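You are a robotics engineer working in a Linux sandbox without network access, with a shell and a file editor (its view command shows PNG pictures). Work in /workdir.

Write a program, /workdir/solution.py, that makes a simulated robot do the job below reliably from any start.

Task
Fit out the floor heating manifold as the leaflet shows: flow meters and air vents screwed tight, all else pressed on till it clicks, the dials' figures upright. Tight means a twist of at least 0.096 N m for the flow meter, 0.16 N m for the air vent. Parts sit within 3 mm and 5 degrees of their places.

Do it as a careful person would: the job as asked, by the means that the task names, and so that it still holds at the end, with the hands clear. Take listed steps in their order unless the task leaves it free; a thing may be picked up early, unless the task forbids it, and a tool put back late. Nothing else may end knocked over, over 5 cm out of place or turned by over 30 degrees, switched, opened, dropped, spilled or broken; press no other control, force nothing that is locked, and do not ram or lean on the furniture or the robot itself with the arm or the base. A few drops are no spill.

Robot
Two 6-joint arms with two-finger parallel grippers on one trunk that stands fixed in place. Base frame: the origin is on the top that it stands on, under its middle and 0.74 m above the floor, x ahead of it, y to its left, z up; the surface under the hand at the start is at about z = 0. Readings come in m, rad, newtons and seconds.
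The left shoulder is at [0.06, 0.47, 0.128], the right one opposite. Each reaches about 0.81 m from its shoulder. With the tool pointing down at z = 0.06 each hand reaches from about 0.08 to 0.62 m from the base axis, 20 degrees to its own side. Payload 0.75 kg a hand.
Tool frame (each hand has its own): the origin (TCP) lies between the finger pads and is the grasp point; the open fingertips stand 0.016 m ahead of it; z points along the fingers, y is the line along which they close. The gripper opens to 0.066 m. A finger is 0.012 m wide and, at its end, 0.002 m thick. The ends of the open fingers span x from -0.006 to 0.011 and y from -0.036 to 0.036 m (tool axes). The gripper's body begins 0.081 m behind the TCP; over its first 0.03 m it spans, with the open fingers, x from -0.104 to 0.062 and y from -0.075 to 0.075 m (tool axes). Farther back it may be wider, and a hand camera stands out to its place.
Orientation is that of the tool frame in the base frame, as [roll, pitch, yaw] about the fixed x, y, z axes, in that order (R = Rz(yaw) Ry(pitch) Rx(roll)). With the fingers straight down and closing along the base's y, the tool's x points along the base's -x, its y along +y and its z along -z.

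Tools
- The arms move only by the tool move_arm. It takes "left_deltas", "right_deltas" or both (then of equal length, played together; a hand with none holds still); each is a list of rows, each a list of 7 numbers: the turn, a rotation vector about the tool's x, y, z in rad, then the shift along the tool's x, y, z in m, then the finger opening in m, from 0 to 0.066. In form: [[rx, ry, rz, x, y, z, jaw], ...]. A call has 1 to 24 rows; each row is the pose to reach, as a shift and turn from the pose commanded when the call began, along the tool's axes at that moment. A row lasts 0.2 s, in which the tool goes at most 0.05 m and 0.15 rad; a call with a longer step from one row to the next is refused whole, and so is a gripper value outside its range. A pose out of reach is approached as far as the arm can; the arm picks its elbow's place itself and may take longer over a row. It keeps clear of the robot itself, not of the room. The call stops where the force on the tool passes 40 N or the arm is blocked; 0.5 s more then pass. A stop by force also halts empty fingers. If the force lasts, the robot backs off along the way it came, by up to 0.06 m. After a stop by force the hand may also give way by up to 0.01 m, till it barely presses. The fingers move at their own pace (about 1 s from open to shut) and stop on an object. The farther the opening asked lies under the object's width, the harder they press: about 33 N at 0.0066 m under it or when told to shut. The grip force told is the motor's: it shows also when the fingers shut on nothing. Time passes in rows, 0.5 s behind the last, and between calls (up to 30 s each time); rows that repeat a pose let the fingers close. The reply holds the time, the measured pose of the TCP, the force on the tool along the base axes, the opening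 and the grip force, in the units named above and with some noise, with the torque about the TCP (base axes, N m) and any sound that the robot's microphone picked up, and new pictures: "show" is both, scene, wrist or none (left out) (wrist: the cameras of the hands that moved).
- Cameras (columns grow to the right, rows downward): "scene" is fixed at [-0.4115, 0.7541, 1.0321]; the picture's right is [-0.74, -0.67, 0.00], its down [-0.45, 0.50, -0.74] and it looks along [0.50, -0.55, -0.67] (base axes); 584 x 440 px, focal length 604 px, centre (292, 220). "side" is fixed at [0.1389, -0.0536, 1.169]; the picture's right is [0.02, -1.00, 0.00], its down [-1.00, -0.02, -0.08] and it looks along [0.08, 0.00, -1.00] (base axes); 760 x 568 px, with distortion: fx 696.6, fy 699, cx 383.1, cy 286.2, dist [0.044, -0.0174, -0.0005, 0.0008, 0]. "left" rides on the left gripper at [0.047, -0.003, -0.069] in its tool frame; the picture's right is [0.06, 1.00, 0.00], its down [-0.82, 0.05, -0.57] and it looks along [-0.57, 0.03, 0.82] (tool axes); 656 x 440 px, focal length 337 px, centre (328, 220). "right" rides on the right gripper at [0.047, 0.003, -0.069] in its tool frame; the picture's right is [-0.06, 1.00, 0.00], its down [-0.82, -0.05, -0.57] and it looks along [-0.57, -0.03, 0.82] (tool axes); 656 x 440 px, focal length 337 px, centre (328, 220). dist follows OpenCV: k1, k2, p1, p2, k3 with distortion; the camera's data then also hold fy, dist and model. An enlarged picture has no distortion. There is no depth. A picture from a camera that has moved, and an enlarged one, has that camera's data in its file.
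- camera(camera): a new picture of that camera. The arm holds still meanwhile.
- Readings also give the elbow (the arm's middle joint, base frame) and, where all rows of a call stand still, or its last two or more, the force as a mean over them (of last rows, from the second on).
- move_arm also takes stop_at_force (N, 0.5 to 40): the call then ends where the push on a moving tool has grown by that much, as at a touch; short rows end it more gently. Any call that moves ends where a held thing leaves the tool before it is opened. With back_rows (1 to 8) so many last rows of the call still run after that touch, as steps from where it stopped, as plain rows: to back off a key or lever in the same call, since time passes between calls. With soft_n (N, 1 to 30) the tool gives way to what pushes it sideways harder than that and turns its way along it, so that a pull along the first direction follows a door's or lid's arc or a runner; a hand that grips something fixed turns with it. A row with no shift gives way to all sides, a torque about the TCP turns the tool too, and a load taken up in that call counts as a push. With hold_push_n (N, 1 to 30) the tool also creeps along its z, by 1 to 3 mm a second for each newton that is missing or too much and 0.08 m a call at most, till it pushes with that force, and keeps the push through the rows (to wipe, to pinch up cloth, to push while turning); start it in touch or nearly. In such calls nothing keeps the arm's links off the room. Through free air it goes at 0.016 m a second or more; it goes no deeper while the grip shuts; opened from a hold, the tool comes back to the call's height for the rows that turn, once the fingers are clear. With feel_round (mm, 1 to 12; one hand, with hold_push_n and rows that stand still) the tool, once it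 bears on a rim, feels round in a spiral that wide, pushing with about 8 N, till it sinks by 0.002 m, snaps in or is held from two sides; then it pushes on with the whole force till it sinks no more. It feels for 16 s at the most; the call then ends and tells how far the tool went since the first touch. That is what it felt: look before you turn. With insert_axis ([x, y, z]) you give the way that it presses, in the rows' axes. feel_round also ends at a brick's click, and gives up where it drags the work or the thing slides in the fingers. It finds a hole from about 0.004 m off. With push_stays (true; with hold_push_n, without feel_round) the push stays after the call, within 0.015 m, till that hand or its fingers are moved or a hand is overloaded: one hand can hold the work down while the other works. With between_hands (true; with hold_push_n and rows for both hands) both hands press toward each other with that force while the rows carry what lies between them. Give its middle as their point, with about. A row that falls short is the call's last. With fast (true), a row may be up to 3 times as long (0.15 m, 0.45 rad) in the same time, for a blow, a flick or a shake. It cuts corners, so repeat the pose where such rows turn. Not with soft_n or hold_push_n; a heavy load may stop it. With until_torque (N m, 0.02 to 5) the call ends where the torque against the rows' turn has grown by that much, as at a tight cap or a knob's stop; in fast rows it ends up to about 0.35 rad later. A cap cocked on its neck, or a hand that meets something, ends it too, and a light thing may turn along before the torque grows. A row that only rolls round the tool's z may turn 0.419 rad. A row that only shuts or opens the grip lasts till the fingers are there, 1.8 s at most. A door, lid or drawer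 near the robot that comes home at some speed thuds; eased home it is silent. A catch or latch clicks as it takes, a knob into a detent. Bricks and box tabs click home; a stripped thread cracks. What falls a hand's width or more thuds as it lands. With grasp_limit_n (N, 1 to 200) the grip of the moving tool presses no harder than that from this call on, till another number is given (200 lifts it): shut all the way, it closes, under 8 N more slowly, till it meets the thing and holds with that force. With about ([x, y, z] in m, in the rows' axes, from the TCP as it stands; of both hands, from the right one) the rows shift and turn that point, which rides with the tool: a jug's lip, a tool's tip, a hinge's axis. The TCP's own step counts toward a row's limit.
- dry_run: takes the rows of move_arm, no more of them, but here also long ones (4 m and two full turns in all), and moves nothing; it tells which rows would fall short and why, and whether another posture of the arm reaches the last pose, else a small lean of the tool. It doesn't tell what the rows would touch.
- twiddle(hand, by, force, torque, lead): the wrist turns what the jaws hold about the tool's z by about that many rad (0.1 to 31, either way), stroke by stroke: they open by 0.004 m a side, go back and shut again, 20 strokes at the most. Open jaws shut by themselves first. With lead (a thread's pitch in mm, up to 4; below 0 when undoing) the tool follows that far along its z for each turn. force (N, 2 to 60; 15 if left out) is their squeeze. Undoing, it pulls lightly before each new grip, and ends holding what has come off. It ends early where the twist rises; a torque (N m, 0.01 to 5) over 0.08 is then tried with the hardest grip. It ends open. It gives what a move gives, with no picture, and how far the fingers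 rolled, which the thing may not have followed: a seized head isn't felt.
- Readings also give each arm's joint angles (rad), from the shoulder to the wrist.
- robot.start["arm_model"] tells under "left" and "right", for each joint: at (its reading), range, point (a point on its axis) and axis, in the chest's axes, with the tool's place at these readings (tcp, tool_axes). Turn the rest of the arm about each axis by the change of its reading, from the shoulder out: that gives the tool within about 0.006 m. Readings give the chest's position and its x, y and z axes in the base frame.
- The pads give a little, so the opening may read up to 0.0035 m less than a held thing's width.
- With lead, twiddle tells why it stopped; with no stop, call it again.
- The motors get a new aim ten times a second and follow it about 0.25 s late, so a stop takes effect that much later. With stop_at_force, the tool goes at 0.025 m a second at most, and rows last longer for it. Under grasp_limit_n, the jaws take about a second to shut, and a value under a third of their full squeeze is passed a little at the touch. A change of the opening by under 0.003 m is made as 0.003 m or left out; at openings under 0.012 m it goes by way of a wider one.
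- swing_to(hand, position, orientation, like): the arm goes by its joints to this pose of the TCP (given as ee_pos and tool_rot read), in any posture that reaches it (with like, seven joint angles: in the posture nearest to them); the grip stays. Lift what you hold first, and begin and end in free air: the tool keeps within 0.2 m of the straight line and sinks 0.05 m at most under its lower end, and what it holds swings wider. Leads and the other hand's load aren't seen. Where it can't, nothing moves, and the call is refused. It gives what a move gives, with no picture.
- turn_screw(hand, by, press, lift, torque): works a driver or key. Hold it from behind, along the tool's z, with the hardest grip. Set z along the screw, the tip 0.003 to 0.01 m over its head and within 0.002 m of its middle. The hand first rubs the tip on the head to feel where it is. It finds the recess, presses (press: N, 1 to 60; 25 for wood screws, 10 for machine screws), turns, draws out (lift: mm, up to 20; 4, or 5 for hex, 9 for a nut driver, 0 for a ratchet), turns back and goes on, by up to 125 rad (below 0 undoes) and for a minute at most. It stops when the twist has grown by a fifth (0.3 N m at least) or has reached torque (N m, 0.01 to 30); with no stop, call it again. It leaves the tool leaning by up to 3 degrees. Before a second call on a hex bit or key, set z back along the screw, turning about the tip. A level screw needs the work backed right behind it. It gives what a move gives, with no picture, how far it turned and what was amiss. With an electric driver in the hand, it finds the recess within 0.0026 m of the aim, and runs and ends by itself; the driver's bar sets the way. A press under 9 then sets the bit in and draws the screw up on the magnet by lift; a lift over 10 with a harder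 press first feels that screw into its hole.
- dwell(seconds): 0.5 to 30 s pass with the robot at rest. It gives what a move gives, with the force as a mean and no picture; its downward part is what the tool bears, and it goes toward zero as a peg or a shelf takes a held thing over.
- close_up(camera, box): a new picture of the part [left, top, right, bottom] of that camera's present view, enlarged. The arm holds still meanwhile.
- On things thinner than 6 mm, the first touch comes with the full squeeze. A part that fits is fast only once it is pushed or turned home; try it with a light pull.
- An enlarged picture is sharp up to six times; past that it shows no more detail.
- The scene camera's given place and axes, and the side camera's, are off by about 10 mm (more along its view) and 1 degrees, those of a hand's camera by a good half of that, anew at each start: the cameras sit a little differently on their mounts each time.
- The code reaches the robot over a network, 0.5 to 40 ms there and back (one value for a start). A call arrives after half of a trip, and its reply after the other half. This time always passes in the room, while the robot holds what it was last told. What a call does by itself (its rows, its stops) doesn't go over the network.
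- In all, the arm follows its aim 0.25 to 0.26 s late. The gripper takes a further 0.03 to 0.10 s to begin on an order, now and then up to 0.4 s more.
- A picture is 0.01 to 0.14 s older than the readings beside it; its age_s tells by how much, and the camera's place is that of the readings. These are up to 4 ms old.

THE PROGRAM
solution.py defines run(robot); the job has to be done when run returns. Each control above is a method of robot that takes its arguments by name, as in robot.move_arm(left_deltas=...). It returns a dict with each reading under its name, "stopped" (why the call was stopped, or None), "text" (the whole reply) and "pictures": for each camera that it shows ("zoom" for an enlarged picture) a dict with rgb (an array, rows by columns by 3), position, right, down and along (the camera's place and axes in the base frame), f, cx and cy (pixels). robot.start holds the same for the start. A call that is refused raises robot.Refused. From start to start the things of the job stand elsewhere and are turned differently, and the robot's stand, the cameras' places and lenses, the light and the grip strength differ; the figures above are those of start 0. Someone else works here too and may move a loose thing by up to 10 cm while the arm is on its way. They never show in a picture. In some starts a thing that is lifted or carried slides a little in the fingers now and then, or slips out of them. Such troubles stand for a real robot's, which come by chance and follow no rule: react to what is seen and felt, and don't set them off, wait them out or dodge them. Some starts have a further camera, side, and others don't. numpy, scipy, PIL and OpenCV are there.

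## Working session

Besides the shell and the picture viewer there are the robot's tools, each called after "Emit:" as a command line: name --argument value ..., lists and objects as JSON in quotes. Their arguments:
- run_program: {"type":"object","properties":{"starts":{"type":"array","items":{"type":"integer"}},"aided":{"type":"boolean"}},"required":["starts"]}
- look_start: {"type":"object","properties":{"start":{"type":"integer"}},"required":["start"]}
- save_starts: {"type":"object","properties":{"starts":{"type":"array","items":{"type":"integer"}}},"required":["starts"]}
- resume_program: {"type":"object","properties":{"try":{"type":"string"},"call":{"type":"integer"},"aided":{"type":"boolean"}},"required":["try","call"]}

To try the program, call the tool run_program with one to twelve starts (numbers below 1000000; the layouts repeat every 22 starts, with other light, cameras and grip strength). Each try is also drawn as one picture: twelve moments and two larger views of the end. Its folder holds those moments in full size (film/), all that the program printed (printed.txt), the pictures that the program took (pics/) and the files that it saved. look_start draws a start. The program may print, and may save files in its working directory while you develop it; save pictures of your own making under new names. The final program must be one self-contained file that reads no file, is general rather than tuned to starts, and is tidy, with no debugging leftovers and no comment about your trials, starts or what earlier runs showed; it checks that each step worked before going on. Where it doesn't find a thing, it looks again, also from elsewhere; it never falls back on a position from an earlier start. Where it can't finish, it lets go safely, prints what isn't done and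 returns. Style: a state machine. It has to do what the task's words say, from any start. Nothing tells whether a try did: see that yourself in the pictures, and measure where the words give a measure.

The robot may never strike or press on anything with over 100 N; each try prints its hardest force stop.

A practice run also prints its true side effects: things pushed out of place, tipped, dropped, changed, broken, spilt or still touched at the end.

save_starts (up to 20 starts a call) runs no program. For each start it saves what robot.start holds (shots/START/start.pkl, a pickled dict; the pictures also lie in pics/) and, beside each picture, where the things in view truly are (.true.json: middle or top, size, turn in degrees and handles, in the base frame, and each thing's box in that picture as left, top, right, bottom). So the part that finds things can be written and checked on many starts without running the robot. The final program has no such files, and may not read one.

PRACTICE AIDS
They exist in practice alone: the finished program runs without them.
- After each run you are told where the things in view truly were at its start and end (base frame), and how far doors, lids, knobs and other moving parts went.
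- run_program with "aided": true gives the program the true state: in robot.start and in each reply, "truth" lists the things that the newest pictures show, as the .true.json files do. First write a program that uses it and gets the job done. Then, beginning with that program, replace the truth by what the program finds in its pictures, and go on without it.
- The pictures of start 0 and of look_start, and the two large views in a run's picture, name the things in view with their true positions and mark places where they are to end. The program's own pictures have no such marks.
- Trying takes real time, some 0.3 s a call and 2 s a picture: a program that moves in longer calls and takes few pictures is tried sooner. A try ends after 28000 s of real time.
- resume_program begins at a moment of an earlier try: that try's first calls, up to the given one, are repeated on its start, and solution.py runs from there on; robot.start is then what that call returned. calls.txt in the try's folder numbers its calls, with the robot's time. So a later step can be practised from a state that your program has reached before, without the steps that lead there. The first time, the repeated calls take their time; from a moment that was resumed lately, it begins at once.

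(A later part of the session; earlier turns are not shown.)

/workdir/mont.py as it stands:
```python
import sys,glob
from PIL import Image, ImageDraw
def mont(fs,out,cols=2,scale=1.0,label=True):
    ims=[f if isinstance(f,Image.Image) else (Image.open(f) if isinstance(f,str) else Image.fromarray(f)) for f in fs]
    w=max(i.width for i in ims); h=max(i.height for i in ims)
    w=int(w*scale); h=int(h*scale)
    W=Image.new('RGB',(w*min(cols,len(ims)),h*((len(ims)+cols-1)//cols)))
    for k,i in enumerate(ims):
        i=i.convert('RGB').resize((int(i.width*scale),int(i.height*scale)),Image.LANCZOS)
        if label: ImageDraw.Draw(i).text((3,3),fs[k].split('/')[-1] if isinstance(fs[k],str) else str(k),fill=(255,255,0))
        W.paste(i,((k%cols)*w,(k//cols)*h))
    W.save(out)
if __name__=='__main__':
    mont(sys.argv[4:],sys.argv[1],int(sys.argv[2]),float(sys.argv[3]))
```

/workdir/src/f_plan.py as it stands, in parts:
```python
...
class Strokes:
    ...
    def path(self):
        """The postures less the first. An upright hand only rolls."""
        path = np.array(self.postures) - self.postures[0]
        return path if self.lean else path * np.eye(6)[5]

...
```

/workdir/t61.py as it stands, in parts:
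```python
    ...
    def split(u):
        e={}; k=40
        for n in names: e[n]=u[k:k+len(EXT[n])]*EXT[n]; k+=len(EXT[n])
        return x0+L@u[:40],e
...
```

```bash
cd /workdir; ls runs/044_start1027 | head; wc -l runs/044_start1027/calls.txt; cat runs/044_start1027/printed.txt; ls runs/044_start1027/pics | wc -l; sed -n 1,5p runs/044_start1027/calls.txt | cut -c1-250; cat harness.py; cat h_cap.py; cat mk.py
```

```text
calls.txt
film
film.png
pics
printed.txt
solution.py
2905 runs/044_start1027/calls.txt
Not done: air vent on the flow bar, adapter ring 1, adapter ring 2, adapter ring 3, adapter ring 4, valve actuator 1, valve actuator 2, valve actuator 3, valve actuator 4, red dial on the flow bar, blue dial on the return bar
350
1 1.1 s swing_to
2 3.0 s move_arm
3 3.7 s swing_to
4 5.5 s move_arm
5 6.2 s move_arm


# ================= development harness (not part of the final program)
import os as _os, pickle as _pk, time as _time, sys as _sys, traceback as _tb, json as _json
np.set_printoptions(precision=1, suppress=True, linewidth=200)
_S = {'clock': 0, 'calls': 0, 'n': 0, 'log': []}
def say(*a): print('%.0f #%d' % (_S['clock'], _S['calls']), *a, file=open('dev.txt', 'a'))
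def _tw(t): return t * np.r_[[1 / DEG] * 3, [1e3] * 3]
class _Robot:
    def __init__(s, r): s.__dict__.update(r=r, start=r.start, Refused=r.Refused)
    def __getattr__(s, name):
        if name.startswith('__'): raise AttributeError(name)
        def f(**k):
            _S['calls'] += 1
            try: r = getattr(s.r, name)(**k)
            except s.Refused: _S['calls'] -= 1; raise
            _S['clock'] = r.get('clock', _S['clock'])
            extra = [l for l in r['text'].split('\n') if l and not l.startswith(('clock', 'left_', 'right_', 'left joints allow', 'right joints allow', 'chest', 'stops so', 'taken', 'truth'))]
            if extra and name not in ('camera', 'close_up'): say('      !', name, str(extra)[:420])
            return r
        return f
def _wrap(cls, name, after):
    old = getattr(cls, name)
    def new(s, *a, **k):
        t = _time.process_time(); r = old(s, *a, **k); _S['t' + name] = _S.get('t' + name, 0) + _time.process_time() - t
        after(s, r, *a, **k); return r
    setattr(cls, name, new)
_COL = [(255,0,255),(0,255,0),(255,255,0),(0,255,255),(255,0,0),(0,0,255),(255,0,0)]
def _keep(view, tag, *E):
    im = view.rgb.copy()
    for e in E:
        e, px, n = view.trace(e)
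        for p, m in zip(px, e.material): cv2.circle(im, tuple((p * 16).round().astype(int).tolist()), 12, _COL[m], -1, cv2.LINE_AA, 4)
    cv2.imwrite('o%04d_%s.jpg' % (_S['calls'], tag), im[..., ::-1], [1, 88])
def _desc(p): return '%s %s tilt %.0f d%.1f' % (p.kind.name, (p.middle * 1e3).round(), np.arccos(np.clip(p.pose.axis[2], -1, 1)) / DEG, p.doubt * 1e3)
_old_absorb = Calibration.absorb
def _absorb(s, at, pivot, fit): _S['fit'] = '%.2f %d %s' % (fit.share, fit.count, _tw(Pose(pivot).twist_to(fit.pose @ Pose(pivot)))); _old_absorb(s, at, pivot, fit)
Calibration.absorb = _absorb
def _look(s, v, arm):
    say('    look', arm.hand[0], _S['fit'] if v.anchored else 'free'); _S['view'] = v
    _pk.dump(dict(rgb=v.rgb, f=v.f, centre=v.centre, cam=(v.camera.p, v.camera.R), tool=(arm.tool.p, arm.tool.R), jaw=arm.jaw, hand=arm.hand, q=arm.q, bench=s.calibration.state[:4].copy(), leaflet=(s.leaflet.p, s.leaflet.R), state=_S.get('state'),
                  held=s.held and (s.held.kind.name, s.held.pose.p, s.held.pose.R), seats=[(t.filled, t.done) for t in s.seats], loose=[(p.kind.name, p.pose.p, p.pose.R, p.doubt) for p in s.loose], other=[a.q for a in s.arms]), open('v%04d.pk' % _S['calls'], 'wb'))
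_wrap(Room, 'look', _look)
def _scan(s, r, arm, view):
    _keep(view, 'scan', *[p.kind.shape.edges(p.pose, view.camera.p) for p in s.loose]); now = {id(p): _desc(p) for p in s.loose}; was = _S.get('known', {})
    say('    scan missing', [s.missing(k) for k in KINDS], 'interest %.0f' % s.interest.sum(), '+', [d for i, d in now.items() if i not in was], '-', [d for i, d in was.items() if i not in now]); _S['known'] = now; _S.setdefault('refs', []).extend(s.loose)
_wrap(Room, 'scan', _scan)
_old_locate = View.locate
def _locate(s, *a, **k): _S['first'] = _S.get('prev'); _S['prev'] = _S.get('last'); f = _S['last'] = _old_locate(s, *a, **k); return f
View.locate = _locate
def _held(s, r, arm, view):
    H = s.held.pose; say('    held', r, '%.2f/%.2f/%.2f %d' % (_S['first'].share, _S['prev'].share, _S['last'].share, _S['last'].count), 'slid', _tw((arm.tool @ H).twist_to(_S['last'].pose)), 'mid', s.held.middle * 1e3, 'lean %.1f %.1f' % (np.arctan2(H.axis[0], -H.axis[2]) / DEG, np.arcsin(H.axis[1]) / DEG), 'jaw %.1f' % (arm.jaw * 1e3))
    _keep(view, 'held', s.held.kind.shape.edges(arm.tool @ H, view.camera.p))
_wrap(Room, 'sight_held', _held)
def _seated(s, r, arm, view, seat):
    f = _S['last']; say('    seated', seat.name, r is not None, '%.2f %d' % (r.merit if r else f.share, f.count), _tw(seat.at(seat.home).twist_to(r.pose if r else f.pose)), 'search %.2f' % f.share); _keep(view, 'seated', seat.kind.shape.edges(f.pose, view.camera.p))
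_wrap(Room, 'sight_seated', _seated)
def _choose(s, p):
    say('  pick', p and (p.arm.hand, _desc(p.part), 'lean %.0f' % (np.arctan2(-p.grip.pose.axis[0], -p.grip.pose.axis[2]) / DEG) + " w%.0f %s" % (p.grip.width * 1e3, "relay" if p.relay else "" if p.shove is None else "SHOVE %s" % (p.shove * 1e3)), 'spin %.0f' % (p.spin / DEG), 'score %.1f' % (p.score * 1e3)))
_wrap(Chooser, 'choose', _choose)
def _line(s, r, goal, *a, **k):
    if _S.get('state') in ('GRASP', 'SET_DOWN', 'SHOVE') and k.get('step'): say('      line z %.1f' % (goal.p[2] * 1e3), _tw(goal.twist_to(s.tool))[3:], 'F', s.force)
_wrap(Arm, 'line', _line)
_wrap(Arm, 'press', lambda s, r, tool, point, force: say('      press %.0f' % force, 'z %.1f' % (point[2] * 1e3), _tw(tool.twist_to(s.tool)), 'F', s.force))
def _follow(s, r, path, *a, **k):
    if 'lead' in k: say('      turn %.0f twist %.2f z %.1f jaw %.1f' % (len(path) * 10, s.twist, s.tool.p[2] * 1e3, s.jaw * 1e3), 'F', s.force, 'T', np.array(_S['reply'][s.hand + '_ft_torque']) * 100)
_wrap(Arm, 'follow', _follow)
_wrap(Space, 'strokes', lambda s, r, *a: say('    strokes', s.arm.hand, 'lean %.0f angle %.0f' % (r.lean / DEG, r.angle / DEG)))
_wrap(Room, 'next_vantage', lambda *a, **k: None)
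_wrap(Space, 'route', lambda s, r, *a, **k: r and r[1] < 1 and say('    route pace', r[1], len(r[0])))
class _Pickler(_pk.Pickler):
    def persistent_id(s, o):
        if isinstance(o, _Robot): return 'robot'
        if isinstance(o, Kind): return o.name
        if isinstance(o, State): return 'S:' + o.name
    def reducer_override(s, o):
        if isinstance(o, type) and globals().get(o.__name__) is o and o.__module__ == __name__: return eval, ('__import__("builtins")._G[%r]' % o.__name__,)
        return NotImplemented
class _Unpickler(_pk.Unpickler):
    def persistent_load(s, i): return _S['robot'] if i == 'robot' else State[i[2:]] if i[:2] == 'S:' else next(k for k in KINDS if k.name == i)
import builtins as _b; _b._G = globals()
_old_step = Job.step
def _step(s, state):
    _S['state'] = state.name; say(state.name, s.seat.name if s.seat and state.name in ('INSERT', 'SCREW') else '')
    with open('j%04d.pk' % _S['calls'], 'wb') as f: _Pickler(f).dump((s, state, _S['calls']))
    r = _old_step(s, state)
    return _HOOK(s, state, r)
Job.step = _step
def _HOOK(job, state, nxt): return nxt
_RESUME = None
def run(robot):
    R = _S['robot'] = _Robot(robot)
    try:
        if _RESUME:
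            job, state, _S['calls'] = _Unpickler(open(_RESUME, 'rb')).load(); R.start = _pk.load(open(_os.path.dirname(_RESUME) + '/start.pk', 'rb'))
        else:
            job, state = Job(R), State.LOCATE
        _pk.dump(R.start, open('start.pk', 'wb'))
        job.run(state)
    except Exception:
        say(_tb.format_exc()); print('crashed')
    say({k: round(v) for k, v in _S.items() if k[0] == 't'}, 'cpu', round(_time.process_time()))
_old_take = Arm.take
def _take(s, reply):
    _old_take(s, reply); _S['reply'] = reply
Arm.take = _take
_old_send = Arm.send
def _send(s, aims, **o):
    try: _old_send(s, aims, **o)
    finally:
        with open('moves.pk', 'ab') as f: _pk.dump((_S['calls'], _S.get('state'), s.hand, np.array(aims), s.q, s.force, np.array(_S['reply'][s.hand + '_ft_torque']), s.jaw, _S['clock']), f)
Arm.send = _send

_wrap(Job, 'sink', lambda s, r, offset, rim, floor: say('      sink off', offset[:2] * 1e3, 'rim %+.1f depth %.1f' % ((rim - s.seat.gate) * 1e3, (rim - r) * 1e3), 'at', (s.held_end - s.seat.spot)[:2] * 1e3, 'F', s.arm.force))
_old_read = read_dial
def read_dial(view, pose):
    r = _old_read(view, pose); say('    dial', r and '%.1f' % (np.arctan2(r.R[1, 0], r.R[0, 0]) / DEG)); return r
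def _HOOK(job,state,nxt):
    if job.mishaps>14 or _S['clock']>3400: return State.FINISH if state is not State.FINISH and nxt is not State.END else nxt
    return nxt
# usage: mk.py [final] | [hook.py ...] [resume=path]
import sys,glob
s=''.join(open(f).read() for f in sorted(glob.glob('/workdir/src/*.py')))
if 'final' not in sys.argv:
    s+=open('/workdir/harness.py').read().replace("print(f\"Could","say(f\"Could")
    s=s.replace('print(f"Could not','say(f"!! Could not')
    for a in sys.argv[1:]:
        s+='\n_RESUME=%r\n'%('/workdir/'+a[7:]) if a.startswith('resume=') else '\n'+open(a).read()
compile(s,'solution','exec'); open('/workdir/solution.py','w').write(s)
```

View /workdir/runs/044_start1027/film.png

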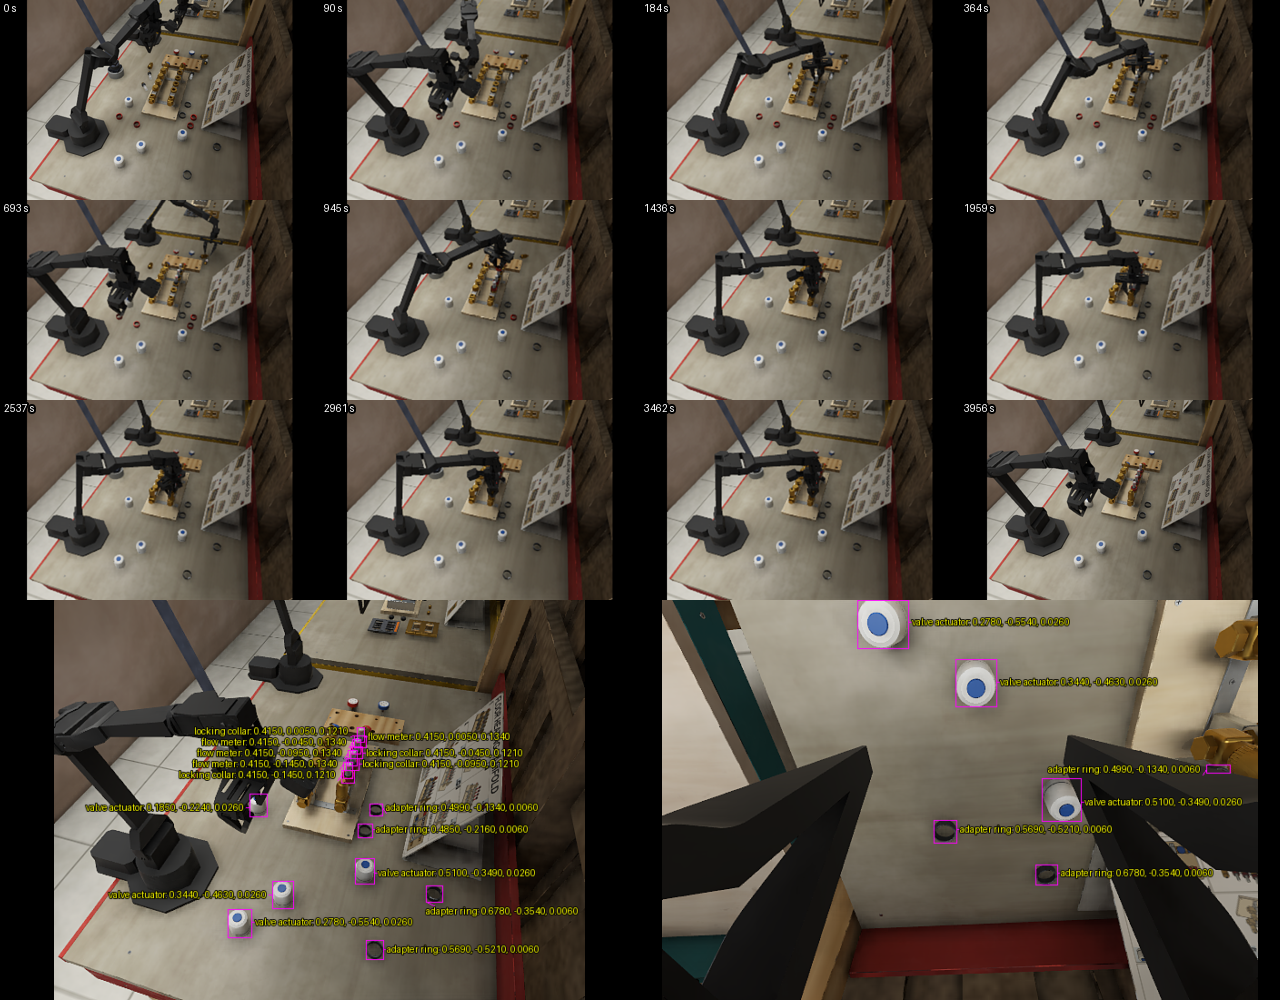

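```bash
cd /workdir && python3 - <<'P'
import glob,os
fs=sorted(glob.glob('runs/044_start1027/pics/*.png'),key=lambda f:int(os.path.basename(f).split('_')[0]))
print([os.path.basename(f) for f in fs])
P
grep -v move_arm runs/044_start1027/calls.txt | awk '{printf "%s:%s:%s ", $1,$2,substr($4,1,3)}' | fold -w 220
```

```text
['000_scene.png', '000_left.png', '000_right.png', '000_side.png', '007_right.png', '011_right.png', '014_right.png', '020_left.png', '024_left.png', '027_left.png', '033_right.png', '037_right.png', '047_right.png', '051_right.png', '059_right.png', '066_left.png', '069_left.png', '077_left.png', '081_left.png', '088_left.png', '103_left.png', '109_left.png', '115_right.png', '159_right.png', '165_left.png', '168_left.png', '178_left.png', '181_left.png', '189_left.png', '193_left.png', '196_left.png', '203_left.png', '207_left.png', '212_left.png', '225_left.png', '230_left.png', '236_right.png', '329_right.png', '335_left.png', '338_left.png', '347_left.png', '351_left.png', '359_left.png', '362_left.png', '365_left.png', '374_left.png', '379_left.png', '384_left.png', '399_left.png', '405_left.png', '408_left.png', '507_left.png', '512_right.png', '517_left.png', '520_left.png', '524_left.png', '527_left.png', '536_left.png', '539_left.png', '546_left.png', '552_right.png', '555_right.png', '564_right.png', '568_right.png', '571_right.png', '587_right.png', '592_right.png', '595_right.png', '635_right.png', '638_right.png', '641_right.png', '647_right.png', '650_right.png', '658_right.png', '673_right.png', '676_right.png', '679_right.png', '686_right.png', '690_right.png', '700_right.png', '715_right.png', '718_right.png', '721_right.png', '729_right.png', '732_right.png', '739_right.png', '750_right.png', '753_right.png', '756_right.png', '763_right.png',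 '766_right.png', '774_right.png', '790_right.png', '795_left.png', '798_left.png', '804_left.png', '808_left.png', '812_left.png', '835_left.png', '840_left.png', '845_right.png', '883_right.png', '886_right.png', '889_right.png', '895_right.png', '899_right.png', '904_right.png', '911_right.png', '914_right.png', '917_right.png', '923_right.png', '926_right.png', '931_right.png', '951_right.png', '956_right.png', '960_right.png', '1028_right.png', '1031_right.png', '1112_right.png', '1115_right.png', '1199_right.png', '1202_right.png', '1283_right.png', '1286_right.png', '1367_right.png', '1370_right.png', '1373_right.png', '1459_right.png', '1462_right.png', '1465_right.png', '1468_right.png', '1550_right.png', '1553_right.png', '1636_right.png', '1639_right.png', '1729_right.png', '1732_right.png', '1814_right.png', '1817_right.png', '1820_right.png', '1910_right.png', '1913_right.png', '1996_right.png', '1999_right.png', '2002_right.png', '2087_right.png', '2090_right.png', '2093_right.png', '2176_right.png', '2179_right.png', '2259_right.png', '2262_right.png', '2265_right.png', '2352_right.png', '2355_right.png', '2440_right.png', '2443_right.png', '2446_right.png', '2529_right.png', '2532_right.png', '2535_right.png', '2620_right.png', '2623_right.png', '2626_right.png', '2709_right.png', '2712_right.png', '2715_right.png', '2801_right.png', '2804_right.png', '2807_right.png', '2886_right.png', '2889_right.png', '2892_right.png', '2980_right.png', '2983_right.png']
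1:1.1:swi 3:3.7:swi 6:6.2:cam 9:11.8:cam 12:15.3:cam 14:18.2:swi 17:21.9:cam 20:25.1:cam 23:28.5:cam 25:46.2:swi 28:50.3:cam 31:52.7:cam 40:62.4:cam 43:66.0:cam 50:72.7:cam 52:79.5:swi 55:84.0:cam 58:86.1:cam 65:93.1:cam
 68:98.8:cam 74:105.7:cam 87:120.8:cam 92:125.7:cam 94:130.8:swi 97:135.2:cam 135:191.2:cam 137:195.6:swi 140:199.7:cam 143:202.6:cam 152:213.5:cam 155:217.4:cam 162:223.9:cam 165:231.7:cam 168:233.7:cam 175:240.9:cam 17
8:246.5:cam 183:250.7:cam 195:265.2:cam 200:269.9:cam 202:274.9:swi 205:278.6:cam 291:419.1:cam 293:423.8:swi 296:427.7:cam 299:431.1:cam 308:440.0:cam 312:447.4:cam 319:454.1:cam 322:459.0:cam 325:461.0:cam 334:470.0:ca
m 338:478.0:cam 343:483.4:cam 358:501.8:cam 363:506.0:cam 366:510.9:cam 460:661.4:cam 462:665.7:swi 465:669.3:cam 467:676.6:swi 470:679.5:cam 473:687.1:cam 476:693.3:cam 479:698.4:cam 488:708.7:cam 491:714.0:cam 498:720.
5:cam 500:725.9:swi 503:730.6:cam 506:733.2:cam 515:742.5:cam 519:749.7:cam 522:751.5:cam 537:768.6:cam 542:772.7:cam 545:776.7:cam 584:833.2:cam 587:837.0:cam 590:841.7:cam 596:847.5:cam 599:851.6:cam 606:858.6:cam 621:
875.9:cam 624:880.4:cam 627:886.3:cam 634:892.8:cam 637:896.5:cam 647:908.2:cam 662:925.9:cam 665:929.5:cam 668:931.9:cam 676:939.3:cam 679:943.2:cam 685:948.6:cam 696:960.8:cam 699:964.6:cam 702:967.1:cam 709:973.8:cam 
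712:978.0:cam 720:986.6:cam 735:1004.7:cam 737:1009.3:swi 740:1013.1:cam 743:1018.4:cam 749:1023.9:cam 753:1031.2:cam 757:1034.0:cam 779:1064.5:cam 784:1069.5:cam 786:1075.7:swi 789:1080.1:cam 826:1133.5:cam 829:1137.7:c
am 832:1140.9:cam 838:1146.7:cam 842:1156.3:cam 846:1163.9:cam 853:1170.4:cam 856:1174.2:cam 859:1177.6:cam 865:1183.2:cam 868:1189.6:cam 873:1194.7:cam 893:1219.8:cam 898:1223.8:cam 901:1227.8:cam 968:1326.0:cam 971:132
8.0:cam 1050:1437.9:cam 1053:1439.8:cam 1136:1554.2:cam 1139:1556.1:cam 1219:1668.7:cam 1222:1670.6:cam 1301:1781.1:cam 1304:1784.2:cam 1307:1787.1:cam 1392:1905.4:cam 1395:1908.2:cam 1398:1911.2:cam 1401:1914.9:cam 1482
:2026.6:cam 1485:2028.5:cam 1567:2142.3:cam 1570:2144.2:cam 1659:2268.0:cam 1662:2269.9:cam 1743:2382.3:cam 1746:2385.4:cam 1749:2388.3:cam 1838:2510.8:cam 1841:2512.8:cam 1923:2625.8:cam 1926:2628.8:cam 1929:2631.9:cam 
2013:2747.2:cam 2016:2750.1:cam 2019:2753.0:cam 2101:2866.5:cam 2104:2868.4:cam 2183:2978.8:cam 2186:2981.7:cam 2189:2984.9:cam 2276:3104.4:cam 2279:3106.4:cam 2363:3221.6:cam 2366:3224.7:cam 2369:3227.7:cam 2451:3342.1:
cam 2454:3345.2:cam 2457:3348.2:cam 2541:3463.8:cam 2544:3466.8:cam 2547:3469.8:cam 2630:3583.8:cam 2633:3586.8:cam 2636:3589.7:cam 2721:3707.1:cam 2724:3710.2:cam 2727:3713.1:cam 2806:3822.4:cam 2809:3825.4:cam 2812:382
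8.4:cam 2899:3948.3:cam 2902:3951.4:cam 2904:3954.8:swi 
```

```bash
cd /workdir && cat src/h_room.py src/g_arm.py
```

```text
# ---------------------------------------------------------------- what is known of the room

@dataclass(eq=False)
class Seat:
    """A place on the manifold. The heights are those of the lower end of its part."""
    name: str
    kind: Kind
    spot: np.ndarray
    home: float          # when it is fitted
    entered: float       # when it rests in the seat, not yet pressed or screwed
    gate: float          # when it stands on the seat's rim
    mouth: float         # when it is just free of the seat
    torque: float = 0.0  # the twist that makes it tight, if it is screwed
    filled: bool = False
    fast: bool = False   # whether its part was heard to click or felt to be tight
    done: bool = False
    stale: bool = False  # whether it needs a look before the job goes on
    tries: int = 0
    turned: float = 0.0
    idle_twists: tuple = (WRIST_FRICTION,)  # what the wrist read while the part turned freely
    stiff: int = 0                          # how often it has read a tight part's twist

    def at(self, height, spin=0.0):
        return Pose(self.spot + height * Z, about_z(spin))

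    @property
    def part(self):
        return Part(self.kind, self.at(self.home if self.fast else self.entered))

    @property
    def deceptive(self):
        """Whether it may be empty though it looks filled from straight above, as a vent's brass socket does."""
        return self.kind is VENT and not self.fast


def leaflet_seats():
    """All seats, in the order of the leaflet's steps."""
    def seat(where, kind, x, y, home, travel, gate, mouth=None, torque=0.0):
        heights = np.array([home, home + travel, gate, mouth or gate]) * MM
        return Seat(f"{kind.name} {where}", kind, np.array([x, y, 0]) * MM, *heights, torque)

    circuits = list(enumerate(CIRCUITS_Y, 1))
    bars = list(zip(("on the flow bar", "on the return bar"), BARS, (RED_DIAL, BLUE_DIAL)))
    return [*(seat(n, METER, FLOW_X, y, PORT_TOP - 10, 5.5, PORT_TOP, torque=0.096) for n, y in circuits),
            *(seat(n, COLLAR, FLOW_X, y, PORT_TOP, 2, PORT_TOP + 12, PORT_TOP + 53) for n, y in circuits),
            *(seat(bar, VENT, x, VENT_Y, level + VENT_RISE - 10, 4.5, level + VENT_RISE, torque=0.16)
              for bar, (x, level, _), _ in bars),
            *(seat(n, RING, RETURN_X, y, VALVE_SHOULDER, 2, VALVE_TOP) for n, y in circuits),
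            *(seat(n, ACTUATOR, RETURN_X, y, VALVE_SHOULDER + 4, 2, VALVE_SHOULDER + 12) for n, y in circuits),
            *(seat(bar, kind, x, POCKET_Y, level + POCKET_RISE - 19.5, 2, level + POCKET_RISE)
              for bar, (x, level, _), kind in bars)]


class Room:
    """The arms, the seats, the loose parts and the part in the hand, all in the manifold's frame."""

    def __init__(self, robot):
        self.robot, self.calibration = robot, Calibration(robot.start)
        self.arms = [Arm(robot, hand, self.calibration) for hand in HANDS]
        self.seats, self.loose = leaflet_seats(), []
        self.leaflet = Pose(0.2 * X)
        self.held = self.taken = None  # a part as last seen and as first seen, in the axes of the tool that holds it
        self.cells = np.array([(x, y, 0.015) for x in np.arange(-0.46, 0.48, 0.025)
                               for y in np.arange(-0.8, 0.86, 0.025)])
        self.cells[Solids(BENCH_SOLIDS[:2]).gaps(self.cells).min(0) < 0, 2] += BLOCK_TOP * MM
        self.interest = np.zeros(len(self.cells))
        self.setbacks = collections.Counter()  # how often an arm and a grip have not got a part into its seat
        self.sighted = set()  # the hands whose fingers have been found in their pictures
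        for arm in self.arms:
            self.sight_fingers(arm, robot.start["pictures"][arm.hand])

    def on_table(self, points):
        x, y, _ = np.moveaxis(self.calibration.bench()(points), -1, 0)
        return (x > -0.1) & (x < 0.74) & (y > -0.72) & (y < 0.56)

    @property
    def fixtures(self):
        return BENCH_SOLIDS + placed(ROOM_SOLIDS, self.calibration.bench().inv) + placed(LEAFLET_SOLIDS, self.leaflet)

    def standing(self, arm):
        """The solids that are no parts, as they are to this arm."""
        return self.fixtures + [solid for other in self.arms if other is not arm for solid in other.solids(other.q)]

    def part_solids(self, without=()):
        return ([solid for seat in self.seats if seat.filled and seat not in without for solid in seat.part.solids]
                + [solid for part in self.loose if part not in without for solid in part.solids])

    def space(self, arm, *without):
        """The room for an arm to move in, without these parts and seats, the other arm being at rest."""
        resting = [solid for other in self.arms if other is not arm for solid in other.solids(REST)]
        return Space(arm, self.fixtures + resting + self.part_solids(without))

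    def sight_fingers(self, arm, picture):
        """Finds how the camera sits on the hand from where it sees the fingers."""
        mount_at, pivot = functools.partial(self.calibration.mount, arm.hand), np.zeros(3)
        view, spread = View(picture, mount_at()), self.calibration.spread(mount_at, pivot)
        edges_at = finger_edges(arm.jaw).placed
        fit = max((view.locate(edges_at, Pose(depth * MM * Z), pivot, spread, 80, scales=(0.97, 1, 1.03))
                   for depth in range(-18, 19, 6)), key=lambda fit: fit.share)
        if fit.share > 0.8:
            self.calibration.absorb(mount_at, pivot, fit)
            self.sighted.add(arm.hand)

    def look(self, arm):
        """A new view from this hand. What it shows of the manifold corrects the calibration."""
        arm.settle()
        picture = self.robot.camera(camera=arm.hand)["pictures"][arm.hand]
        if arm.hand not in self.sighted and not self.held:
            self.sight_fingers(arm, picture)
        self.calibration.move_to(arm.hand, arm.q)
        view = View(picture, self.calibration.camera(arm.hand, arm.q))
        for hull in finger_hulls(arm.jaw):
            view.hide(arm.tool(hull), 3)
        fingers = view.hidden.copy()
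        if self.held:
            view.hide((arm.tool @ self.held.pose)(self.held.kind.shape.hull), 8)
        self.anchor(arm, view)
        view.camera, view.hidden = self.calibration.camera(arm.hand, arm.q), fingers
        return view

    def anchor(self, arm, view):
        """Finds the manifold in a view: where the calibration expects it, or else farther off."""
        camera_at = functools.partial(self.calibration.camera, arm.hand, arm.q)
        edges_at, pivot = functools.partial(self.landmarks, arm, view.camera.p), view.camera(0.2 * Z)
        covariance = self.calibration.covariance
        for _ in range(2):
            spread = self.calibration.spread(camera_at, pivot)
            reach = 3 * norm(spread[3:]).max() * view.f / 0.2
            if reach > 14:
                steps = (-1, 0, 1) if reach > 120 else (0,)
                starts = [Pose(np.array([x, y, 0]) * norm(spread[3:])) for x in steps for y in steps]
                fits = (view.locate(edges_at, start, pivot, spread, min(reach, 140), turns=(-0.08, 0, 0.08),
                                    scales=(0.93, 1, 1.07), shrink=3) for start in starts)
                fit = max(fits, key=lambda fit: fit.worth)
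            else:
                fit = view.fit(edges_at, Pose(), pivot, spread, (10, 3))
            view.anchored = fit.count > (300 if reach > 60 else 100) and fit.share > (0.72 if reach > 20 else 0.58)
            if view.anchored:
                return self.calibration.absorb(camera_at, pivot, fit)
            if fit.count < 100:
                break
            self.calibration.loosen(arm.hand)
        self.calibration.covariance = covariance

    def landmarks(self, arm, eye, pose):
        """The edges of the manifold and of the parts fitted to it."""
        local = pose.inv(eye)
        edges = Edges.join([bench_edges(local), *(seat.kind.shape.edges(seat.part.pose, local, 2.5 * MM)
                                                  for seat in self.seats if seat.done)])
        return edges[~Solids(self.standing(arm) + self.part_solids()).covers(edges.point, local)].placed(pose)

    def finder(self, arm, view):
        return Finder(view, self.standing(arm) + self.part_solids(self.loose), self.on_table)

    def missing(self, kind):
        """How many parts of this kind are not accounted for."""
        return (kind.count - sum(seat.filled for seat in self.seats if seat.kind is kind)
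                - sum(part.kind is kind for part in self.loose))

    def scan(self, arm, view):
        """Brings the list of loose parts up to date with a view."""
        finder = self.finder(arm, view)
        for part in sorted(self.loose, key=lambda part: norm(part.middle - finder.eye)):
            in_sight = finder.colour_match(part)[0] * well_seen(part.middle, finder.eye)
            found = finder.again(part) if in_sight > 0.35 else None
            if found:
                finder.claim(found)
                if found.doubt < 1.5 * part.doubt or norm(found.middle - part.middle) > 12 * MM:
                    part.pose, part.doubt = found.pose, found.doubt
                part.merit = max(part.merit, found.merit)
            elif in_sight > 0.75 and norm(part.middle - finder.eye) < 0.4:
                self.lose(part)
        kinds = [kind for kind in KINDS if not all(seat.filled for seat in self.seats if seat.kind is kind)]
        for found in finder.new_parts(kinds):
            twins = [part for part in self.loose if norm((part.middle - found.middle)[:2]) < 16 * MM + part.doubt / 2]
            if all(found.doubt < twin.doubt for twin in twins):
                self.loose = [part for part in self.loose if part not in twins] + [found]
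        seen = self.sees(view, finder.standing, self.cells)
        self.interest[seen] *= np.where(norm(self.cells[seen] - finder.eye) < 0.4, 0.03, 0.3)

    def lose(self, part):
        """Strikes a part off the list and marks the table round it as worth a look."""
        self.loose = [other for other in self.loose if other is not part]
        self.wonder(part.middle)

    def wonder(self, point=None):
        """Makes the table near this point worth a look, or else all of it."""
        open_ground = self.on_table(self.cells) & (Solids(self.fixtures[2:]).gaps(self.cells).min(0) > 0.01)
        if point is None:
            x, y, z = self.calibration.bench()(self.cells).T
            worth = np.where((x > 0) & (y < 0.48) & (y > -0.63) & (z < BLOCK_TOP * MM), 1, 0.25)
        else:
            worth = 8 * np.exp(-(norm((self.cells - point)[:, :2]) / 0.11) ** 2)
        self.interest = np.maximum(self.interest, worth * open_ground)

    @staticmethod
    def sees(view, solids, points):
        """Which of these points a view shows well enough to find a part there."""
        seen = well_seen(points, view.camera.p)
        for shift in (X, -X, Y, -Y):
            seen &= view.shows(view.project(points + 0.018 * shift))
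        seen[seen] = ~solids.covers(points[seen], view.camera.p)
        return seen

    def vantage(self, centre, distance, points, weights, shunned=()):
        """The arm and posture that show most of these weighted points, not from near the shunned places, or None."""
        best = (0, None, None)
        keep = (weights > 0.02 * weights.max()) & (norm(points - centre) < 0.4)
        for arm in self.arms:
            solids = Solids(self.fixtures + self.part_solids(self.loose))
            view = View(self.robot.start["pictures"][arm.hand], self.calibration.mount(arm.hand))
            for hull in finger_hulls(JAW_OPEN):
                view.hide(hull)

            def worth(camera):
                view.camera = camera
                fresh = all(norm(camera.p - place) > 0.06 for place in shunned)
                return fresh * weights[keep] @ self.sees(view, solids, points[keep])

            value, q = self.space(arm).vantage(centre, distance, worth)
            value *= 0.7 if arm.at_rest else 1
            if value > best[0]:
                best = (value, arm, q)
        return best[1:] if best[0] else None

    def next_vantage(self):
        """Where to look next for loose parts."""
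        while self.interest.max() > 0.01:
            near = norm(self.cells[:, None, :2] - self.cells[None, self.interest > 0.01, :2]) < 0.13
            centre = self.cells[((near @ self.interest[self.interest > 0.01]) * self.interest ** 0.25).argmax()]
            found = (self.vantage(centre, 0.33, self.cells, self.interest)
                     or self.vantage(centre, 0.22, self.cells, self.interest))
            self.interest[norm(self.cells - centre) < 0.06] *= 0.4 if found else 0
            if found:
                return found
        return None

    def sight_held(self, arm, view):
        """Finds how the part lies in the fingers: as first seen, unless it has slid. Tells whether it was seen."""
        shape = self.held.kind.shape
        edges_at = Solids(BENCH_SOLIDS + self.part_solids(self.loose)).past(shape, view.camera.p)

        def locate(part, sizes, reach, **options):
            pose, spread = arm.tool @ part.pose, np.diag(np.r_[np.array(sizes[:3]) * DEG, np.array(sizes[3:]) * MM])
            spread = np.kron(np.eye(2), arm.tool.R) @ spread
            return view.locate(edges_at, pose, pose(shape.middle), spread, reach, **options)

        sure = self.taken.doubt == 0
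        if sure:
            fit = locate(self.taken, (0.4, 0.4, 0.4, 0.3, 0.3, 0.3), 4)
        else:
            fit = locate(self.taken, (0.7, 0.7, 0.7, 2, 0.6, 2), 16)
        near = locate(self.held, (1, 4, 1, 1.5, 0.5, 1.5), 10)
        far = locate(self.held, (1.5, 8, 1.5, 5, 0.8, 5), 50, turns=(-0.3, -0.15, 0, 0.15, 0.3), scales=(0.88, 1, 1.13))
        for slid in (near, far):
            lead = -0.02 if self.taken.doubt > 5 * MM else 0.13 if slid.share > 0.7 else 0.25
            if slid.share > fit.share + lead:
                fit, sure = slid, False
        if fit.share < 0.4:
            return False
        self.held.pose = self.held.pose.moved_to(arm.tool.inv @ fit.pose)
        if not sure:
            self.taken = Part(self.held.kind, self.held.pose)
        return True

    def sight_seated(self, arm, view, seat):
        """The part in a seat as a near view shows it, by its edges and its colours, or None."""
        finder = Finder(view, self.standing(arm) + self.part_solids([seat]), self.on_table)
        edges_at, pose = finder.edges_of(seat.kind), seat.part.pose
        if norm(finder.eye - pose.p) > 0.25 or seat.deceptive and angle_between(finder.eye - pose.p, Z) < 16 * DEG:
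            return None
        spread = np.diag([2 * DEG, 2 * DEG, 0.01 * DEG, 0.6 * MM, 0.6 * MM, 3 * MM])
        fits = view.fit(edges_at, pose, pose.p, spread, (5, 3)), view.locate(edges_at, pose, pose.p, spread, 16)
        fit = max(fits, key=lambda fit: fit.worth)
        part = Part(seat.kind, fit.pose, merit=fit.share)
        if fit.share < 0.45 or fit.count < 40 or finder.colour_match(part)[1] < 0.5:
            return None
        if seat.kind in DIALS and (upright := read_dial(view, part.pose)):
            part.pose, part.read = upright, True
        return part


# ---------------------------------------------------------------- moving an arm

COMPLIANCE = np.array([2.2, 2.2, 2.2, 13, 8, 20]) * 1e-3  # rad per N m
WRIST_FRICTION = 0.04  # N m
PAD_GIVE = 2 * MM
REST = np.array([0.0, -0.3, 1.6, 0, 1.85, 0])


class Mishap(Exception):
    """A move that could not be made, or that did not end as it should."""


def joint_lag(hand, q, way):
    """How far the command has to lead each joint against sag and friction, moving this way (-1 to 1)."""
    upper, fore, tool = links(hand, q)
    wrist = fore(FOREARM * Z)
    masses = ((0.8, (upper.p + fore.p) / 2), (0.7, (fore.p + wrist) / 2), (1.0, wrist + tool.R @ [-0.01, 0, 0.07]))
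    joints = ((upper.p, Z, 0), (upper.p, upper.R[:, 1], 0), (fore.p, fore.R[:, 1], 1), (wrist, fore.axis, 2),
              (wrist, fore.R @ about_z(q[3])[:, 1], 2), (wrist, tool.axis, 2))
    load = np.array([sum(9.8 * mass * (axis[1] * (centre - point)[0] - axis[0] * (centre - point)[1])
                         for mass, centre in masses[first:]) for point, axis, first in joints])
    friction = 1e-3 * (np.array([1.8, 2.8, 3, 3.5, 4.3, 4]) + 1.5 * np.abs(load))
    return way * friction - COMPLIANCE * load - np.array([0, 0.0021, 0, 0, 0, 0])


class Arm:
    """One arm, moved by its joints so that their friction and give can be allowed for."""

    def __init__(self, robot, hand, calibration):
        self.robot, self.hand, self.calibration = robot, hand, calibration
        self.grip, self.width, self.clicked, self.leaning = JAW_OPEN, 0, False, False
        self.take(robot.start)
        self.aim, self.in_step = self.q + joint_lag(hand, self.q, 0), False

    def take(self, reply):
        self.q = read_joints(reply, self.hand)
        self.jaw = reply[f"{self.hand}_opening"]
        self.force = np.array(reply[f"{self.hand}_ft_force"])
        self.twist = -np.array(reply[f"{self.hand}_ft_torque"]) @ read_pose(reply, self.hand).axis
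        for sound in re.findall("snap|pop", " ".join(re.findall("heard:.*", reply.get("text", "")))):
            self.clicked = sound == "snap"

    @property
    def tool(self):
        return self.calibration.tool(self.hand, self.q)

    @property
    def at_rest(self):
        return np.abs(self.q - REST)[:3].max() < 0.2

    @property
    def holding(self):
        return self.grip == 0 and self.jaw > 2 * MM and abs(self.jaw + PAD_GIVE - self.width) < 5.5 * MM

    def solids(self, q):
        upper, fore, tool = (self.calibration.bench().inv @ link for link in links(self.hand, q))
        return (placed([box(-45, 100, -45, 45, 0, 340)], upper) + placed([post(0, 0, 48, 0, 340)], fore)
                + placed([box(-125, 63, -76, 76, -200, -70), box(-26, 31, -60, 60, -70, 16)], tool))

    def joints(self, pose):
        return self.calibration.joints(self.hand, pose)

    def reach(self, pose, near):
        q = self.joints(pose)
        if q is None or np.abs(q - near).max() > 1:
            raise Mishap("a pose is out of reach")
        return q

    def command(self, control, **arguments):
        try:
            reply = control(**arguments)
        except self.robot.Refused as refusal:
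            raise Mishap(f"refused: {refusal}") from None
        self.take(reply)
        leant, self.leaning = self.leaning, "leant on" in reply["text"]
        if reply["stopped"]:
            self.falter(reply["stopped"])
        if "out of reach" in reply["text"]:
            self.falter("a pose is out of reach")
        if self.leaning and not leant:
            self.falter("the arm touched something")

    def falter(self, reason):
        """Gives up a move. The aim is known only roughly from here on, till the next swing."""
        self.aim, self.in_step = self.q, False
        raise Mishap(reason)

    def swing(self, q):
        """Goes to a posture by an absolute command, after which the aim is known exactly."""
        aim = q + joint_lag(self.hand, q, np.tanh((q - self.q) / 0.02))
        pose = forward(self.hand, aim)
        self.command(self.robot.swing_to, hand=self.hand, position=pose.p.tolist(),
                     orientation=Rotation.from_matrix(pose.R).as_euler("xyz").tolist(),
                     like=np.insert(aim * joint_signs(self.hand), 2, 0).tolist())
        self.aim, self.in_step = aim, True

    def send(self, aims, **options):
        """Plays these joint aims, a row each."""
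        for batch in np.array_split(np.array(aims), math.ceil(len(aims) / 24)):
            start = forward(self.hand, self.aim).inv
            steps = [start @ forward(self.hand, aim) for aim in batch]
            rows = np.array([[*turn_vector(step.R), *step.p, min(self.grip, JAW_OPEN)] for step in steps])
            self.command(self.robot.move_arm, **{f"{self.hand}_deltas": rows.tolist()}, **options)
            self.aim = batch[-1]
            if np.abs(self.aim - self.q).max() > 0.15:
                self.falter("the arm fell short")

    def play(self, aims, step, spin=0.135):
        """Passes through these aims in rows of about this step and spin, and gives the arm a row to catch up."""
        way = np.array([self.aim, *aims])
        way = np.concatenate([way[:1]] + [np.linspace(a, b, 2 + int(np.abs(b - a).max() / 0.1))[1:]
                                          for a, b in zip(way, way[1:])])
        poses = [forward(self.hand, aim) for aim in way]
        twists = np.array([a.twist_to(b) for a, b in zip(poses, poses[1:])])
        rows = np.max([norm(twists[:, :3]) / spin, norm(twists[:, 3:]) / step,
                       np.abs(np.diff(way[:, :5], axis=0)).max(1) / 0.17], 0)
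        rows = np.r_[0, np.cumsum(rows + 1e-6)]
        moments = np.r_[np.linspace(0, rows[-1], 1 + math.ceil(rows[-1]))[1:], rows[-1]]
        aims = np.array([np.interp(moments, rows, joint) for joint in way.T]).T
        self.send(aims, **({"fast": True} if spin > 0.15 else {}))

    def follow(self, path, step=0.045, spin=0.135, way=0, lead=0):
        """Moves through these postures. way: how the joints that stay still are to lean on their friction."""
        aims, before = [], self.q
        for q in path:
            way = np.clip(way + (q - before) / 0.004, -1, 1)
            lag = joint_lag(self.hand, q, way) + lead
            aims += [before + lag, q + lag]
            before = q
        self.play(aims, step, spin)

    def bearing_down(self, point, force):
        """The way and the lead with which the hand presses straight down through a point with about this force."""
        slopes = jacobian(lambda angles: self.calibration.tool(self.hand, angles), self.q)
        sinking = np.linalg.solve(slopes, np.r_[0, 0, 0, -3 * MM * Z])
        wrench = np.r_[np.cross(point - self.tool.p, -force * Z), -force * Z]
        return {"way": np.clip(sinking / 0.004, -1, 1), "lead": COMPLIANCE * (slopes.T @ wrench)}

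    def line(self, goal, step=0.02, within=None):
        """Moves the tool straight to a pose, and then corrects it till it is within so much of it."""
        start, path = self.tool, [self.q]
        count = 1 + int(norm(goal.p - start.p) / 0.015 + norm(start.twist_to(goal)[:3]) / 0.15)
        for k in range(count):
            path.append(self.reach(start.toward(goal, (k + 1) / count), path[-1]))
        self.follow(path[1:], step)
        for _ in range(3 if within else 0):
            if norm((goal.p - self.tool.p) * (1, 1, 0.4)) > within:
                self.nudge(path[-1])

    def nudge(self, q):
        """A small correction: joints that have to turn back first take up their friction."""
        need, lag = q - self.q, self.aim - self.q
        edge = joint_lag(self.hand, q, 0.85 * np.sign(need))
        lag = np.where(need * (edge - lag) > 0, edge, lag)
        self.play([np.where(np.abs(need) < 0.0012, self.aim, q + lag)], 2.5 * MM)

    def press(self, tool, point, force):
        q, bearing = self.reach(tool, self.q), self.bearing_down(point, force)
        self.play([q + joint_lag(self.hand, q, bearing["way"]) + bearing["lead"]], 3 * MM)

    def relax(self, force=0):
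        """Stops pressing, but for this force."""
        self.play([self.q + joint_lag(self.hand, self.q, 0) + self.bearing_down(self.tool.p, force)["lead"]], 0.03)

    def settle(self):
        self.send([self.aim])

        self.grip = opening
        self.settle()

    def pinch(self, *widths):
        """Shuts the fingers on something of one of these widths."""
        self.set_grip(0)
        self.width = min(widths, key=lambda width: abs(self.jaw + PAD_GIVE - width))
        self.check_hold()

    def check_hold(self):
        if not self.holding:
            raise Mishap("the part is not in the grip")
```

```bash
cd /workdir && P=runs/044_start1027/pics; python3 mont.py v/a.png 3 0.8 $P/883_right.png $P/899_right.png $P/904_right.png $P/911_right.png $P/923_right.png $P/926_right.png $P/931_right.png $P/951_right.png $P/956_right.png $P/960_right.png $P/1028_right.png $P/1031_right.png; python3 mont.py v/b.png 3 0.8 $P/1112_right.png $P/1199_right.png $P/1367_right.png $P/1370_right.png $P/1459_right.png $P/1462_right.png $P/1465_right.png $P/1814_right.png $P/1817_right.png $P/2886_right.png $P/2889_right.png $P/2983_right.png
```

```text
(no output)
```

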